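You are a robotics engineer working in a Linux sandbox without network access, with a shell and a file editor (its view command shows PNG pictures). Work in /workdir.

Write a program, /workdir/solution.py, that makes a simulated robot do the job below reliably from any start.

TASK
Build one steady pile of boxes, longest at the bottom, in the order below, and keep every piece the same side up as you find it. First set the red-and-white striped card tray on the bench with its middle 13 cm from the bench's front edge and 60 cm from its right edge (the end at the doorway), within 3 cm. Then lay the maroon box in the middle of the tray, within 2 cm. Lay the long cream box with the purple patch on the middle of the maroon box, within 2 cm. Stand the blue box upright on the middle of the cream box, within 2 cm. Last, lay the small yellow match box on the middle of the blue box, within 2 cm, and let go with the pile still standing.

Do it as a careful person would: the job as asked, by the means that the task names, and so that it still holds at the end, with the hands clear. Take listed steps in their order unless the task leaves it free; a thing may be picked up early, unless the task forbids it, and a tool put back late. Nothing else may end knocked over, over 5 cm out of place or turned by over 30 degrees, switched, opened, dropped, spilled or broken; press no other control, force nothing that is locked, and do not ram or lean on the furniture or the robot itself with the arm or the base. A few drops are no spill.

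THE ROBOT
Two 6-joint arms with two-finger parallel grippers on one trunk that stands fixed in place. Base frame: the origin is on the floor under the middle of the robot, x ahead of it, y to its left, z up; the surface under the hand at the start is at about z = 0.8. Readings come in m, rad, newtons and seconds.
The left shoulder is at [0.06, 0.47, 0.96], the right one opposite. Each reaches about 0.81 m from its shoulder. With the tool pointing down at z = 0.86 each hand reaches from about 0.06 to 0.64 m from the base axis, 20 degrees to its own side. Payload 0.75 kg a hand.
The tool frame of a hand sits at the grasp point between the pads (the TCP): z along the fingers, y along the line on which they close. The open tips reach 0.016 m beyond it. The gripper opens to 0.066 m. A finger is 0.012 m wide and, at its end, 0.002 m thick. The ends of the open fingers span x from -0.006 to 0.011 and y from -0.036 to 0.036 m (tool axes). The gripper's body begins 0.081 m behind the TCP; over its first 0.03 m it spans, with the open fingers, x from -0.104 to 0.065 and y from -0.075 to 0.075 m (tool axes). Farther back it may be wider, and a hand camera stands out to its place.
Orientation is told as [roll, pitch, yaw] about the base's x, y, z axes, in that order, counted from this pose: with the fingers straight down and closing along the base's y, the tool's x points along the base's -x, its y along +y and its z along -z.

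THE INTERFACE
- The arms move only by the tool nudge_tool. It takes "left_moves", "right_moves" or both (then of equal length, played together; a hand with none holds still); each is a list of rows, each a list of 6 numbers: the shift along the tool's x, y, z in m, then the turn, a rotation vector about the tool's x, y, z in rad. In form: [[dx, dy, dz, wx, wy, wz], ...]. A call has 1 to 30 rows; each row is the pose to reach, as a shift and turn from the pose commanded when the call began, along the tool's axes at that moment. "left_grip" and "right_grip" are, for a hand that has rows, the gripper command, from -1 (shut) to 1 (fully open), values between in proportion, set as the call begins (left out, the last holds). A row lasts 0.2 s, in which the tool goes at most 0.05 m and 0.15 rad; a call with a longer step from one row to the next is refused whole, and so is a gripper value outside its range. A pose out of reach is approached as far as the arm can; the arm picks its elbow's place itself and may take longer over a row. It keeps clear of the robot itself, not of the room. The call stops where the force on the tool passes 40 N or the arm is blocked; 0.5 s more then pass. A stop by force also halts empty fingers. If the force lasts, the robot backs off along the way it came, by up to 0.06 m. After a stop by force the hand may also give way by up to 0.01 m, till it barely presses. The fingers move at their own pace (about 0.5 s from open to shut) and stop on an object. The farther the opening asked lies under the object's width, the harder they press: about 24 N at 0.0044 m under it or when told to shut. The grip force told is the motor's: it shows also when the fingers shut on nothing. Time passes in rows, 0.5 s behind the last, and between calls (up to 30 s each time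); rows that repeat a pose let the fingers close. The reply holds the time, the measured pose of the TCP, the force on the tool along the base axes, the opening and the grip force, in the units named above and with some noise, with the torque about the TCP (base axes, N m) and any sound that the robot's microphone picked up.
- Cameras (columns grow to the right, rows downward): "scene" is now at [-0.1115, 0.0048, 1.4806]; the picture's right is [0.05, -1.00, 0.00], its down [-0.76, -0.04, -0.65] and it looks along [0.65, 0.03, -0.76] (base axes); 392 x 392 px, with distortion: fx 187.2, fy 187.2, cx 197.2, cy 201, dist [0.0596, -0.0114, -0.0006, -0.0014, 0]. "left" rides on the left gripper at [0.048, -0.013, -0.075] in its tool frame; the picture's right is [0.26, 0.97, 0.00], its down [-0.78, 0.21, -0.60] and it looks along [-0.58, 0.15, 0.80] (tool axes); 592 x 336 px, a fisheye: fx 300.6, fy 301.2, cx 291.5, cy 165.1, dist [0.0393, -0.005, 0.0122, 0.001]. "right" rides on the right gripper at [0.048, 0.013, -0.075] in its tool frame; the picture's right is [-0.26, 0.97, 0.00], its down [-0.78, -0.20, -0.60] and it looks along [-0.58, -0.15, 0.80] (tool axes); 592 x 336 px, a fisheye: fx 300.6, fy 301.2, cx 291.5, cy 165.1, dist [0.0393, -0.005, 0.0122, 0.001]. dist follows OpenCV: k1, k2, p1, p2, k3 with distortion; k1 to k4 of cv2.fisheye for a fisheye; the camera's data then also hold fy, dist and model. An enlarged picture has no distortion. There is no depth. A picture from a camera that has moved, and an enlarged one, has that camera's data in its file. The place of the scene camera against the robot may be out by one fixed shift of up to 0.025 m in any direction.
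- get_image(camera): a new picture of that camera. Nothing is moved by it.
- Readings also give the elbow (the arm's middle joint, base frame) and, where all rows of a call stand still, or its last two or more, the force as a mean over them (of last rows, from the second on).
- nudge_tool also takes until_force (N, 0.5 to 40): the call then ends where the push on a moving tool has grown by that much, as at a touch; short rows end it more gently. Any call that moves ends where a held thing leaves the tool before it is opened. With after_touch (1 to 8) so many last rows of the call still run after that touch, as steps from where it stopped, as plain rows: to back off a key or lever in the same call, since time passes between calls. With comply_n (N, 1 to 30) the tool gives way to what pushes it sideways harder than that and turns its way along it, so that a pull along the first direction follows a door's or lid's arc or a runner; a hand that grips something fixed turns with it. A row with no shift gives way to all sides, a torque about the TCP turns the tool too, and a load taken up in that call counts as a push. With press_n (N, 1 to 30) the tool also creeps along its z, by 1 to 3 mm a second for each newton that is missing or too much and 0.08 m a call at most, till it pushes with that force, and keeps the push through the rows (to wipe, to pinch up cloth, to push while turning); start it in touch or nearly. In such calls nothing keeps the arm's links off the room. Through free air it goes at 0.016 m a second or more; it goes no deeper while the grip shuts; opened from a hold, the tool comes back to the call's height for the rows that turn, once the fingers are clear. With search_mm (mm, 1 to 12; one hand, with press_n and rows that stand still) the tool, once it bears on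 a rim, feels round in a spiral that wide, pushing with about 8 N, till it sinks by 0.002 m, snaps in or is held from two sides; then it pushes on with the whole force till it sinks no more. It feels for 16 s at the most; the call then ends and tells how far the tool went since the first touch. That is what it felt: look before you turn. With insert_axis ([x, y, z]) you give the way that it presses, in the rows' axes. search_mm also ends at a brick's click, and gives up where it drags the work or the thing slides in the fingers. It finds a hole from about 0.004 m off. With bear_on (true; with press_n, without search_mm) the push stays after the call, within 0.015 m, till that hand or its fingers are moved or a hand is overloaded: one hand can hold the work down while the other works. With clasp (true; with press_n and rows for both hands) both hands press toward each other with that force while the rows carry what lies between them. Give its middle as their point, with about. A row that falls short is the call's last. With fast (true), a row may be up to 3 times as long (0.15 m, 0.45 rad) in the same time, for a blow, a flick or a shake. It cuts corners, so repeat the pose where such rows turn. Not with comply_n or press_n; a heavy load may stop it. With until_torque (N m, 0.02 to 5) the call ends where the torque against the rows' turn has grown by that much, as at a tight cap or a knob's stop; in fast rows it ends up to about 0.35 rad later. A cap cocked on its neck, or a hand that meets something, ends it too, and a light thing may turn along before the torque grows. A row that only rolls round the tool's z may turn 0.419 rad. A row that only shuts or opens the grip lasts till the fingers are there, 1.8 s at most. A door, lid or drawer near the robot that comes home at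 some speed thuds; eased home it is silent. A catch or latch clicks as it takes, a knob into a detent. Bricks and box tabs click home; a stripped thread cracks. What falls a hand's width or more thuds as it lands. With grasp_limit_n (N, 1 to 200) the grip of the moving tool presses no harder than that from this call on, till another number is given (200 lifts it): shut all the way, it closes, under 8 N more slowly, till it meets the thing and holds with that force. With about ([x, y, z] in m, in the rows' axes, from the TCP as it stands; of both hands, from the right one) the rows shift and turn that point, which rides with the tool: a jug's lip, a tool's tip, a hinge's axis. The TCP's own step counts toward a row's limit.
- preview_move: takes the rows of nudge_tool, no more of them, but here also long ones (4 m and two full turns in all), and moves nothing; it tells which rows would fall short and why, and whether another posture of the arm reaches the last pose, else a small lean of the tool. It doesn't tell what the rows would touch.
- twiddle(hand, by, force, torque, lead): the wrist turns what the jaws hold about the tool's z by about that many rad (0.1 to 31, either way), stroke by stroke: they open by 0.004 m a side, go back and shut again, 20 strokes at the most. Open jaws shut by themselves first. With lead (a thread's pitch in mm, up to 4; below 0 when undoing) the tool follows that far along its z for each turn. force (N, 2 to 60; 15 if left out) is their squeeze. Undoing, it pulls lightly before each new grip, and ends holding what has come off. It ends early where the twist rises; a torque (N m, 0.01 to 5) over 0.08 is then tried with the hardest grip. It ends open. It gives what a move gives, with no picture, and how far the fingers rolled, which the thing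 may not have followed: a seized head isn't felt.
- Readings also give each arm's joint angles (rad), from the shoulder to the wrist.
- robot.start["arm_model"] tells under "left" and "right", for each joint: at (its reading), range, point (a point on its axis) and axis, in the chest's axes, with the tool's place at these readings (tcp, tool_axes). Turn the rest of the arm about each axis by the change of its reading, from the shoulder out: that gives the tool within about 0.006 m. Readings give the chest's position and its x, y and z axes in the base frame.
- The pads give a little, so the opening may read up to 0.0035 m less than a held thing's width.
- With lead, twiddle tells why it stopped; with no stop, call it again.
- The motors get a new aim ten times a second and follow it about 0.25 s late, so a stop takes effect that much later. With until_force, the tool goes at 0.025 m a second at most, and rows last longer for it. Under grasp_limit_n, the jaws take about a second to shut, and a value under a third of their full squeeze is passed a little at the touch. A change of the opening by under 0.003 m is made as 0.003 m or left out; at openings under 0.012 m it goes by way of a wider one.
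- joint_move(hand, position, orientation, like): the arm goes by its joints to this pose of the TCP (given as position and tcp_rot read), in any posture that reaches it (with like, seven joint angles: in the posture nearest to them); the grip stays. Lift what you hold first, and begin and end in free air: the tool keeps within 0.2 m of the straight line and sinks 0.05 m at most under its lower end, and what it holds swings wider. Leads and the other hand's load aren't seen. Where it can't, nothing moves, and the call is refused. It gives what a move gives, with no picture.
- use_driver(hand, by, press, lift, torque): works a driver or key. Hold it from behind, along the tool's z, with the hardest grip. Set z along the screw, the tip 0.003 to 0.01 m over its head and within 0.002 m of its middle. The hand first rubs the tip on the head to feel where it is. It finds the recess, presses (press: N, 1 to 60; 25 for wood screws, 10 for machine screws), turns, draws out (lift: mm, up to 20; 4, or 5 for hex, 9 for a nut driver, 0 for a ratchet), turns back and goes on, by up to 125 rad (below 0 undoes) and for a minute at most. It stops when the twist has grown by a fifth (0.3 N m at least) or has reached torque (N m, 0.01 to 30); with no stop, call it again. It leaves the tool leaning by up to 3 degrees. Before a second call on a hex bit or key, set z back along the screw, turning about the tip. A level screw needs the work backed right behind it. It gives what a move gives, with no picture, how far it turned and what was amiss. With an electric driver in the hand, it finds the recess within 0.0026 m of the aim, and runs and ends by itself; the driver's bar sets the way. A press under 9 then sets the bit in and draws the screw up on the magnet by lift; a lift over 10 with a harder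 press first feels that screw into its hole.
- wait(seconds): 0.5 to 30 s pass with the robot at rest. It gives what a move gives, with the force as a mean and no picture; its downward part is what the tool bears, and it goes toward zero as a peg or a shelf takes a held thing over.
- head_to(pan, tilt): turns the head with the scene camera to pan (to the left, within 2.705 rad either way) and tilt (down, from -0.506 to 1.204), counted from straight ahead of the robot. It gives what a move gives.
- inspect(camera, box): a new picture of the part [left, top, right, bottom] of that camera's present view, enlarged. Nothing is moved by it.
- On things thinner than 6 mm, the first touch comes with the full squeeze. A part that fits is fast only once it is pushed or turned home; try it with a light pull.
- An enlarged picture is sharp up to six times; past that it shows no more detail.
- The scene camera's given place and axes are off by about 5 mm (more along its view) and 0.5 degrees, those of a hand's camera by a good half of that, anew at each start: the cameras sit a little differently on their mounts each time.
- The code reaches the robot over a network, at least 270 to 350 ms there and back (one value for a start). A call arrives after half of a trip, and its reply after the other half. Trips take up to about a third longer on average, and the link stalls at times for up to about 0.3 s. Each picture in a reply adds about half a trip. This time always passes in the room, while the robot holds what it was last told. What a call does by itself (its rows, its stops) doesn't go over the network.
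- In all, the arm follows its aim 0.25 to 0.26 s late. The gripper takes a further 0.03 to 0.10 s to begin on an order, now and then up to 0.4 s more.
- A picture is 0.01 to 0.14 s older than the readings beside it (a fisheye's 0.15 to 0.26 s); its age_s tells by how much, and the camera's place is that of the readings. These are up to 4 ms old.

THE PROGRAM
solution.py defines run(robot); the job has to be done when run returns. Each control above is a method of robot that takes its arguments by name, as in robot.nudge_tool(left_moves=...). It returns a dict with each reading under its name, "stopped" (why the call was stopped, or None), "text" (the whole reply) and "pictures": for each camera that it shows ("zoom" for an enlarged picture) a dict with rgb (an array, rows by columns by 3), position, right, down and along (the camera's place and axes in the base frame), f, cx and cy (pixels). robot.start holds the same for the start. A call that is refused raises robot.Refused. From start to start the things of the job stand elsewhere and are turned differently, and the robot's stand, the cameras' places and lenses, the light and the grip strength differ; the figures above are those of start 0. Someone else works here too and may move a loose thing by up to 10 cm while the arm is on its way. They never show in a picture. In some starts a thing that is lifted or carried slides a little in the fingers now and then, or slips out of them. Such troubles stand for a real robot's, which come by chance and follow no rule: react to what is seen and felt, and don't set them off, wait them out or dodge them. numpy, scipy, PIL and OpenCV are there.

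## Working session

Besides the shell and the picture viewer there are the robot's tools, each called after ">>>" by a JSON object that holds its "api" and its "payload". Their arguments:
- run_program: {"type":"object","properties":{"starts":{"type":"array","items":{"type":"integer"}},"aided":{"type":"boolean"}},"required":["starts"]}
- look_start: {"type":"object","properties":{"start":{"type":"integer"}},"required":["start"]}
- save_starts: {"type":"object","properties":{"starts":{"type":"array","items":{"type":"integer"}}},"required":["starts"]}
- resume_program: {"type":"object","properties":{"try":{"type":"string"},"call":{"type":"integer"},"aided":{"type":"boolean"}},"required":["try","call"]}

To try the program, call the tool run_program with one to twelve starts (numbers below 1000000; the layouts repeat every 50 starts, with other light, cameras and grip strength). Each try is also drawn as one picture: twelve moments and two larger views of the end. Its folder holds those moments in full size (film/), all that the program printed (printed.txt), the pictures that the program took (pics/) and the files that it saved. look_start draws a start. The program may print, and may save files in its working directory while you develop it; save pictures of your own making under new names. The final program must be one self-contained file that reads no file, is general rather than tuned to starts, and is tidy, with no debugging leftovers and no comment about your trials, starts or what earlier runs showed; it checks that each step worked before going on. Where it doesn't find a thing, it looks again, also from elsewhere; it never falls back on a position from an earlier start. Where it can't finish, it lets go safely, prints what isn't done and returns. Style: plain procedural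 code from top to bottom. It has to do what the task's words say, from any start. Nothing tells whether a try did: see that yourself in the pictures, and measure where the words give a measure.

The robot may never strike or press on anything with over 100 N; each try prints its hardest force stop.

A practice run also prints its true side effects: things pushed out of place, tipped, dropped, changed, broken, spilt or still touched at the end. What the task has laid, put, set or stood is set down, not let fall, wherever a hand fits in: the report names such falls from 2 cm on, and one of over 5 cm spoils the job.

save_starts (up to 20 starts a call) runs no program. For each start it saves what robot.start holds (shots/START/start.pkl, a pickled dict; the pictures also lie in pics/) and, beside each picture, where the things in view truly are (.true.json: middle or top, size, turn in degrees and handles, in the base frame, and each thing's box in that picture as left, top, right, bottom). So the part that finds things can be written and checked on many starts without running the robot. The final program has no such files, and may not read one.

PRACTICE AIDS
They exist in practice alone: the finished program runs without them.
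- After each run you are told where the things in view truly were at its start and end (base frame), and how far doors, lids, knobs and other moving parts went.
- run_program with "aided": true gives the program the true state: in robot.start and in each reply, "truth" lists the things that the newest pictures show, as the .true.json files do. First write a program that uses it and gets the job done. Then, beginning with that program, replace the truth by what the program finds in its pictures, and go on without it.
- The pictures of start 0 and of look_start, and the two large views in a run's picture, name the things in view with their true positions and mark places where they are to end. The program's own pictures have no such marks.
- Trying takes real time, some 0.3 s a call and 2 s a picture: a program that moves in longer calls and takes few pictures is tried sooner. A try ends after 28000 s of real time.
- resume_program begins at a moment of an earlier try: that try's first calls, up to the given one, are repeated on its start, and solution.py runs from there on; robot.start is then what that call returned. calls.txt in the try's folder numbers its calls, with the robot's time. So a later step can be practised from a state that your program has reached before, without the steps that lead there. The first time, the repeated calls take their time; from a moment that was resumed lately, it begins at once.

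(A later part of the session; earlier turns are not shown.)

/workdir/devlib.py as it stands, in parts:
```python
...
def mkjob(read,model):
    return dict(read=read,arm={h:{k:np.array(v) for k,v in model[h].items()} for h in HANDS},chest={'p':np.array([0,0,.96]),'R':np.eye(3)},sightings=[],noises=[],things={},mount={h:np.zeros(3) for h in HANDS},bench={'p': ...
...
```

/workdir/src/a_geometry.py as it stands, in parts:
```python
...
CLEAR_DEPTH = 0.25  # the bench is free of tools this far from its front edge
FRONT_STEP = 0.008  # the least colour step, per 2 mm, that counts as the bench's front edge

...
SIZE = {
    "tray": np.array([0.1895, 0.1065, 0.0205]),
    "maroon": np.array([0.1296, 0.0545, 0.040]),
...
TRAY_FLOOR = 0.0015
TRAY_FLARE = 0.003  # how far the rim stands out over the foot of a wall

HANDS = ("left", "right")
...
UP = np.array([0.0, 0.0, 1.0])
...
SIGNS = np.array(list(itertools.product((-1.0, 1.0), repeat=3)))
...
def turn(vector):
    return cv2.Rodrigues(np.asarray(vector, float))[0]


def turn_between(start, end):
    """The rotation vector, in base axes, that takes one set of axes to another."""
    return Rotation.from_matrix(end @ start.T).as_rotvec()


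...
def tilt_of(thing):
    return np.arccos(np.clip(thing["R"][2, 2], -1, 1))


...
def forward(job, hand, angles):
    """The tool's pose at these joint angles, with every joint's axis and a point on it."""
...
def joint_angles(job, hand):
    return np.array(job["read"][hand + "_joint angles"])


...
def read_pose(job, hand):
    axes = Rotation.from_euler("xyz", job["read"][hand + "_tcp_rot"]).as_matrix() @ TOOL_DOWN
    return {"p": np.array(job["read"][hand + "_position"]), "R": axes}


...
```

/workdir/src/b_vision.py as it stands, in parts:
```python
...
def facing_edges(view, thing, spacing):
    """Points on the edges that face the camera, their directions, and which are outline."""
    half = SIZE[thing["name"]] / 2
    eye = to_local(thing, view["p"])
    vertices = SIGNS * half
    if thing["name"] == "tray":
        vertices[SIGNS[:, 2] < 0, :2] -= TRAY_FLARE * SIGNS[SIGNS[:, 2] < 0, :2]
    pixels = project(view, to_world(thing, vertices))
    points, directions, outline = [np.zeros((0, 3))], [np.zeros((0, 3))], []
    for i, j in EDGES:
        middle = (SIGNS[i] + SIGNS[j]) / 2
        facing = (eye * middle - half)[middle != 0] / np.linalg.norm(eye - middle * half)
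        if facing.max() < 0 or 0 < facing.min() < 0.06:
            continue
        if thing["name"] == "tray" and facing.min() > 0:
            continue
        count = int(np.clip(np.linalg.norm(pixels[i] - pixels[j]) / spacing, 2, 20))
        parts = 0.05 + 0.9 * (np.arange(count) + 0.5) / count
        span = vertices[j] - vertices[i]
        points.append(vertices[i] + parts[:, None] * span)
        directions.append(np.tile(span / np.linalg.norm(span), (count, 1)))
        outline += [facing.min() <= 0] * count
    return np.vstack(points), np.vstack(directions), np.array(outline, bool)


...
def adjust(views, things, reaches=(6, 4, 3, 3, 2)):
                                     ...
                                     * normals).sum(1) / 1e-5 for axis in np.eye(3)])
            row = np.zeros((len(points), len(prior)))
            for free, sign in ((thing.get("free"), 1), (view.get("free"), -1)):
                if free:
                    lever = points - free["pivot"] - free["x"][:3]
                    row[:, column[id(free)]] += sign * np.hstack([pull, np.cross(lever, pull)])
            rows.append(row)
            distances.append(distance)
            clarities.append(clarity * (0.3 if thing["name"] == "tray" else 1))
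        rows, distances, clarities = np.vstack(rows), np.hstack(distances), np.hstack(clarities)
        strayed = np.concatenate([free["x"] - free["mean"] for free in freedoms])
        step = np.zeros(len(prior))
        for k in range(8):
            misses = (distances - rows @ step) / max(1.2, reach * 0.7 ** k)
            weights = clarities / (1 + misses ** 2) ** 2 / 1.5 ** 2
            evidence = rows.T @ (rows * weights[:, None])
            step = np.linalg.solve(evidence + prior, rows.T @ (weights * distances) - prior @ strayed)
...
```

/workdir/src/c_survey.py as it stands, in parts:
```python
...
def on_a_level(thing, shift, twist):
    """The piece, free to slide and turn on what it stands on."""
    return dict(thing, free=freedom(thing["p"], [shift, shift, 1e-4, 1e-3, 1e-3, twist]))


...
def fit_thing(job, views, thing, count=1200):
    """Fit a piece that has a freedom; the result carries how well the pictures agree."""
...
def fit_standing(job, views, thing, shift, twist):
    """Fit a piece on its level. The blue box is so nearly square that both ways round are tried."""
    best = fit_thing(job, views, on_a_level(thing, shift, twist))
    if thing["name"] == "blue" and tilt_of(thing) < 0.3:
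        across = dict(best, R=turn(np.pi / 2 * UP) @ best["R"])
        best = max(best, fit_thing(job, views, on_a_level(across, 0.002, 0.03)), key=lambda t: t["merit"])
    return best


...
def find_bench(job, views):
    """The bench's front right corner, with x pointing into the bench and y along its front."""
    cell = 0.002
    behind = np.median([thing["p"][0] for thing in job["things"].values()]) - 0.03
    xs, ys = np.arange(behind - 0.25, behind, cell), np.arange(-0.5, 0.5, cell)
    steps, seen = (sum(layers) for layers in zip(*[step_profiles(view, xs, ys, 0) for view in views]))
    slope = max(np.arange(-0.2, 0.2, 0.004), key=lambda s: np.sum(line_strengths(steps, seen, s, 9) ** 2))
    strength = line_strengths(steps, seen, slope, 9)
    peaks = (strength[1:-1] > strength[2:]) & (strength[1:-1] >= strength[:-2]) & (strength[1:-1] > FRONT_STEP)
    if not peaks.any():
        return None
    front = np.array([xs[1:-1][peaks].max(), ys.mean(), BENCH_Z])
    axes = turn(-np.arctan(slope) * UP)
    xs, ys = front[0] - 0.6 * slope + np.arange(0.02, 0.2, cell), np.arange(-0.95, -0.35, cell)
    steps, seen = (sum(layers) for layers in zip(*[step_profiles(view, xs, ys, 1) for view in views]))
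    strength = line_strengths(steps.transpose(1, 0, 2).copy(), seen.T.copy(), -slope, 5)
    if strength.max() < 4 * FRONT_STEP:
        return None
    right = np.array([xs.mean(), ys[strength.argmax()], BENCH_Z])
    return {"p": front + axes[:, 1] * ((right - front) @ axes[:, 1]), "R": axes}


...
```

View /workdir/v/a.png

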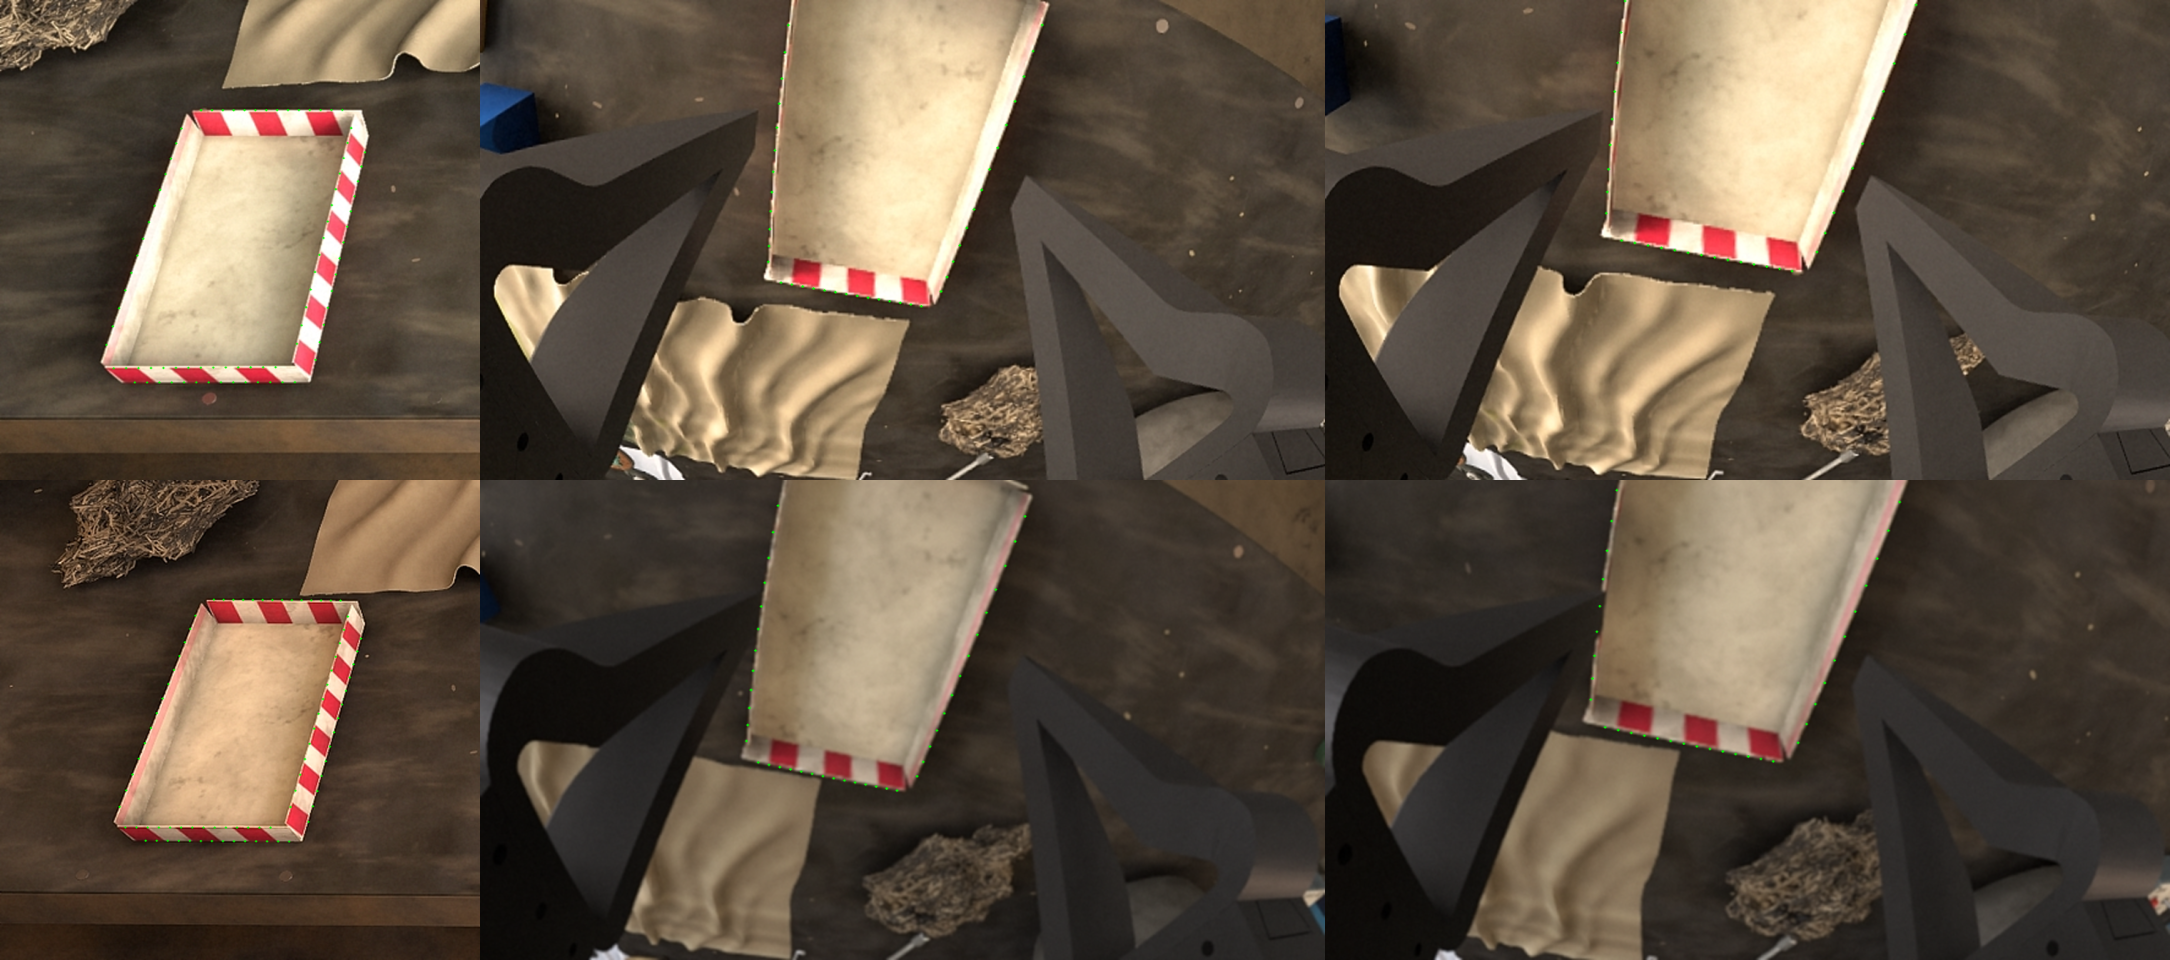

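```bash
cd /workdir && python3 - <<'E'
import re
def sub(f,a,b):
    s=open(f).read(); assert s.count(a)==1,(f,a,s.count(a)); open(f,'w').write(s.replace(a,b))
A,B,C='src/a_geometry.py','src/b_vision.py','src/c_survey.py'
sub(A,'FRONT_STEP = 0.008  # the least colour step, per 2 mm, that counts as the bench\'s front edge','EDGE_STEP = 0.055  # the least colour step, per 2 mm, that counts as an edge of the bench')
sub(A,'[0.1895, 0.1065, 0.0205]','[0.1888, 0.109, 0.0204]')
sub(A,'TRAY_FLARE = 0.003  # how far the rim stands out over the foot of a wall','TRAY_BEND = 0.0034  # at the rim, the end walls lean outward and both side walls lean one way')
sub(B,'''        vertices[SIGNS[:, 2] < 0, :2] -= TRAY_FLARE * SIGNS[SIGNS[:, 2] < 0, :2]
''','''        rim = SIGNS[:, 2] > 0
        vertices[rim, 0] += TRAY_BEND * SIGNS[rim, 0]
        vertices[rim, 1] += TRAY_BEND
''')
sub(B,'''        if thing["name"] == "tray" and facing.min() > 0:
            continue
''','''        if thing["name"] == "tray" and (middle[2] == 0 or 0 < facing[0] < 0.15):
            continue
''')
sub(B,'''clarities.append(clarity * (0.3 if thing["name"] == "tray" else 1))''','''clarities.append(clarity * (0.5 if thing["name"] == "tray" else 1))''')
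sub(C,'''    """Fit a piece on its level. The blue box is so nearly square that both ways round are tried."""
    best = fit_thing(job, views, on_a_level(thing, shift, twist))
    if thing["name"] == "blue" and tilt_of(thing) < 0.3:
        across = dict(best, R=turn(np.pi / 2 * UP) @ best["R"])
        best = max(best, fit_thing(job, views, on_a_level(across, 0.002, 0.03)), key=lambda t: t["merit"])
    return best
''','''    """Fit a piece on its level; one that looks nearly the same another way round, both ways."""
    best = fit_thing(job, views, on_a_level(thing, shift, twist))
    other_way = {"tray": np.pi, "blue": np.pi / 2}.get(thing["name"])
    if other_way and tilt_of(thing) < 0.3:
        turned = on_a_level(dict(best, R=turn(other_way * UP) @ best["R"]), 0.003, 0.03)
        best = max(best, fit_thing(job, views, turned), key=lambda fit: fit["merit"])
    return best
''')
sub(C,'> FRONT_STEP)','> EDGE_STEP)')
sub(C,'< 4 * FRONT_STEP','< EDGE_STEP')
E
python3 t9.py 2>&1 | grep -v innov
cat > t13.py <<'E'
from devlib import *
import glob
for f in sorted(glob.glob('runs/006*/log.pkl')):
    out,st=pickle.load(open(f,'rb'));job=mkjob(st,st['arm_model']);E=[]
    for c,r,h in out:
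        job['read']=r
        for hand in HANDS:
            a=forward(job,hand,joint_angles(job,hand));b=read_pose(job,hand);E.append(np.r_[a['p']-b['p'],turn_between(b['R'],a['R'])])
    print(f,np.mean(E,0)*1000,np.std(E,0)*1000)
print(job['arm']['left']['range'],job['arm']['right']['range'],{k:v for k,v in r.items() if k!='text'},r['text'])
E
python3 t13.py; df -h /workdir | tail -1; nproc
```

```text
0 scene [ 0.004 -0.002 -0.007  0.008  0.009 -0.   ] bench err [-9.084 -6.     0.   ] 0.0 t 3.7
    tray [-6.084 -5.781 -0.004] yaw -0.3 {'met': 96.5, 'count': 115.0, 'share': 0.84, 'colour': 0.97}
    cream [-8.029 -6.814  0.004] yaw -0.2 {'met': 74.54, 'count': 81.0, 'share': 0.92, 'colour': 1.0}
    blue [-6.97  -6.483  0.007] yaw -1.0 {'met': 54.58, 'count': 67.0, 'share': 0.81, 'colour': 1.0}
    maroon [-8.706 -6.845 -0.002] yaw -0.2 {'met': 78.84, 'count': 90.0, 'share': 0.88, 'colour': 1.0}
    yellow [-7.298 -6.24   0.001] yaw -0.1 {'met': 44.0, 'count': 44.0, 'share': 1.0, 'colour': 0.61}
   mount [-0.997  2.02   0.038] [-1.237  2.462  0.26 ]
   t 3.0
2 scene [ 0.002  0.    -0.001 -0.     0.004  0.   ] bench err [-8.754 -6.679  0.   ] -0.6875163546391099 t 3.6
    tray [ 0.514 -5.976 -0.002] yaw -0.5 {'met': 108.61, 'count': 109.0, 'share': 1.0, 'colour': 0.92}
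    cream [-4.433 -8.485  0.004] yaw -0.4 {'met': 74.0, 'count': 74.0, 'share': 1.0, 'colour': 0.97}
    blue [-1.677 -7.466  0.006] yaw -0.0 {'met': 60.83, 'count': 61.0, 'share': 1.0, 'colour': 1.0}
    maroon [-4.245 -8.999  0.001] yaw -0.3 {'met': 80.32, 'count': 81.0, 'share': 0.99, 'colour': 1.0}
    yellow [-3.099 -7.303 -0.   ] yaw -0.4 {'met': 35.0, 'count': 35.0, 'share': 1.0, 'colour': 0.78}
   mount [ 0.133  1.805 -2.209] [ 4.577  0.475 -0.891]
   t 2.8
5 scene [ 0.004 -0.001 -0.008  0.002  0.006  0.   ] bench err [16.277 -2.     0.   ] 0.0 t 3.7
    tray [16.34 -1.41  0.  ] yaw 0.1 {'met': 90.61, 'count': 112.0, 'share': 0.81, 'colour': 0.9}
    cream [17.31  -2.575  0.005] yaw 0.1 {'met': 76.96, 'count': 84.0, 'share': 0.92, 'colour': 0.71}
    blue [17.277 -2.889  0.007] yaw -0.2 {'met': 43.76, 'count': 52.0, 'share': 0.84, 'colour': 1.0}
    maroon [17.056 -2.1   -0.003] yaw 0.1 {'met': 78.1, 'count': 88.0, 'share': 0.89, 'colour': 1.0}
    yellow [16.745 -2.255  0.004] yaw -0.3 {'met': 42.9, 'count': 45.0, 'share': 0.95, 'colour': 0.64}
   mount [ 2.572 -0.402 -1.874] [ 0.369 -2.061  0.859]
   t 3.0
6 scene [ 0.004  0.001 -0.006 -0.004  0.006  0.   ] bench err [  4.762 -10.      0.   ] 0.0 t 3.6
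    tray [ 6.762 -8.291  0.001] yaw -0.1 {'met': 84.23, 'count': 100.0, 'share': 0.84, 'colour': 0.95}
    cream [  4.938 -11.14    0.003] yaw -0.1 {'met': 63.0, 'count': 64.0, 'share': 0.98, 'colour': 0.75}
    blue [  6.428 -10.264   0.   ] yaw -0.3 {'met': 48.73, 'count': 49.0, 'share': 0.99, 'colour': 1.0}
    maroon [  5.128 -11.098   0.001] yaw 0.1 {'met': 62.34, 'count': 66.0, 'share': 0.94, 'colour': 1.0}
    yellow [  5.639 -10.076   0.   ] yaw 0.6 {'met': 33.18, 'count': 36.0, 'share': 0.92, 'colour': 0.6}
   mount [ 0.479  3.112 -3.777] [-1.572 -0.234  1.859]
   t 2.6
runs/006_start5/log.pkl [ 0.014  0.001  0.025 -0.111 -0.002 -0.037] [0.255 0.286 0.327 0.86  1.029 1.017]
runs/006_start9/log.pkl [-0.031  0.031 -0.062  0.036  0.088  0.022] [0.245 0.293 0.364 0.953 1.196 1.021]
[[-3.054  3.054]
 [-1.815  1.222]
 [ 0.     0.   ]
 [ 0.035  3.107]
 [-3.054  3.054]
 [-1.833  2.199]
 [-3.054  3.054]] [[-3.054  3.054]
 [-1.815  1.222]
 [ 0.     0.   ]
 [ 0.035  3.107]
 [-3.054  3.054]
 [-1.833  2.199]
 [-3.054  3.054]] {'stopped': None, 'clock': 140.2, 'left_position': [0.4028, 0.3778, 0.9826], 'left_tcp_rot': [-0.016, 0.009, -0.808], 'left_wrist_force': [-3.4, 2.1, -0.5], 'left_mean force': [-3.26, 1.88, -0.74], 'left_wrist_torque': [0.0, 0.37, 0.0], 'left_gripper_width': 0.0659, 'left_grasp_force': 0.0, 'left_joint angles': [0.257, 0.03, 0.0, 1.796, 0.009, 1.333, -0.553], 'left_elbow': [0.1259, 0.453, 1.2579], 'right_position': [0.4236, -0.2366, 0.9467], 'right_tcp_rot': [-0.005, -0.068, 0.157], 'right_wrist_force': [15.2, 8.9, 0.0], 'right_mean force': [14.42, 8.99, 0.76], 'right_wrist_torque': [-0.15, 0.47, 0.0], 'right_gripper_width': 0.0659, 'right_grasp_force': 0.0, 'right_joint angles': [0.586, 0.257, 0.0, 1.616, -0.035, 1.21, 0.44], 'right_elbow': [0.171, -0.396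, 1.2349], "left joints allow a turn about the tool's z of": [2.443, -3.491], "right joints allow a turn about the tool's z of": [2.618, -3.491], 'chest position': [0.0, -0.0001, 0.9602], 'chest axes': [[1.0, 0.0, 0.0], [0.0, 1.0, 0.0], [0.0, 0.0, 1.0]], 'head pan, tilt': [0.061, 1.091], 'pictures': {}} clock: 140.2
left_position: [0.4028, 0.3778, 0.9826]
left_tcp_rot: [-0.016, 0.009, -0.808]
left_wrist_force: [-3.4, 2.1, -0.5]
left_mean force: [-3.26, 1.88, -0.74]
left_wrist_torque: [0.0, 0.37, 0.0]
left_gripper_width: 0.0659
left_grasp_force: 0.0
left_joint angles: [0.257, 0.03, 0.0, 1.796, 0.009, 1.333, -0.553]
left_elbow: [0.1259, 0.453, 1.2579]
right_position: [0.4236, -0.2366, 0.9467]
right_tcp_rot: [-0.005, -0.068, 0.157]
right_wrist_force: [15.2, 8.9, 0.0]
right_mean force: [14.42, 8.99, 0.76]
right_wrist_torque: [-0.15, 0.47, 0.0]
right_gripper_width: 0.0659
right_grasp_force: 0.0
right_joint angles: [0.586, 0.257, 0.0, 1.616, -0.035, 1.21, 0.44]
right_elbow: [0.171, -0.396, 1.2349]
left joints allow a turn about the tool's z of: [2.443, -3.491]
right joints allow a turn about the tool's z of: [2.618, -3.491]
chest position: [0.0, -0.0001, 0.9602]
chest axes: [[1.0, 0.0, 0.0], [0.0, 1.0, 0.0], [0.0, 0.0, 1.0]]
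head pan, tilt: [0.061, 1.091]
/dev/vda        252G  1.6G   80G   2% /
2
```

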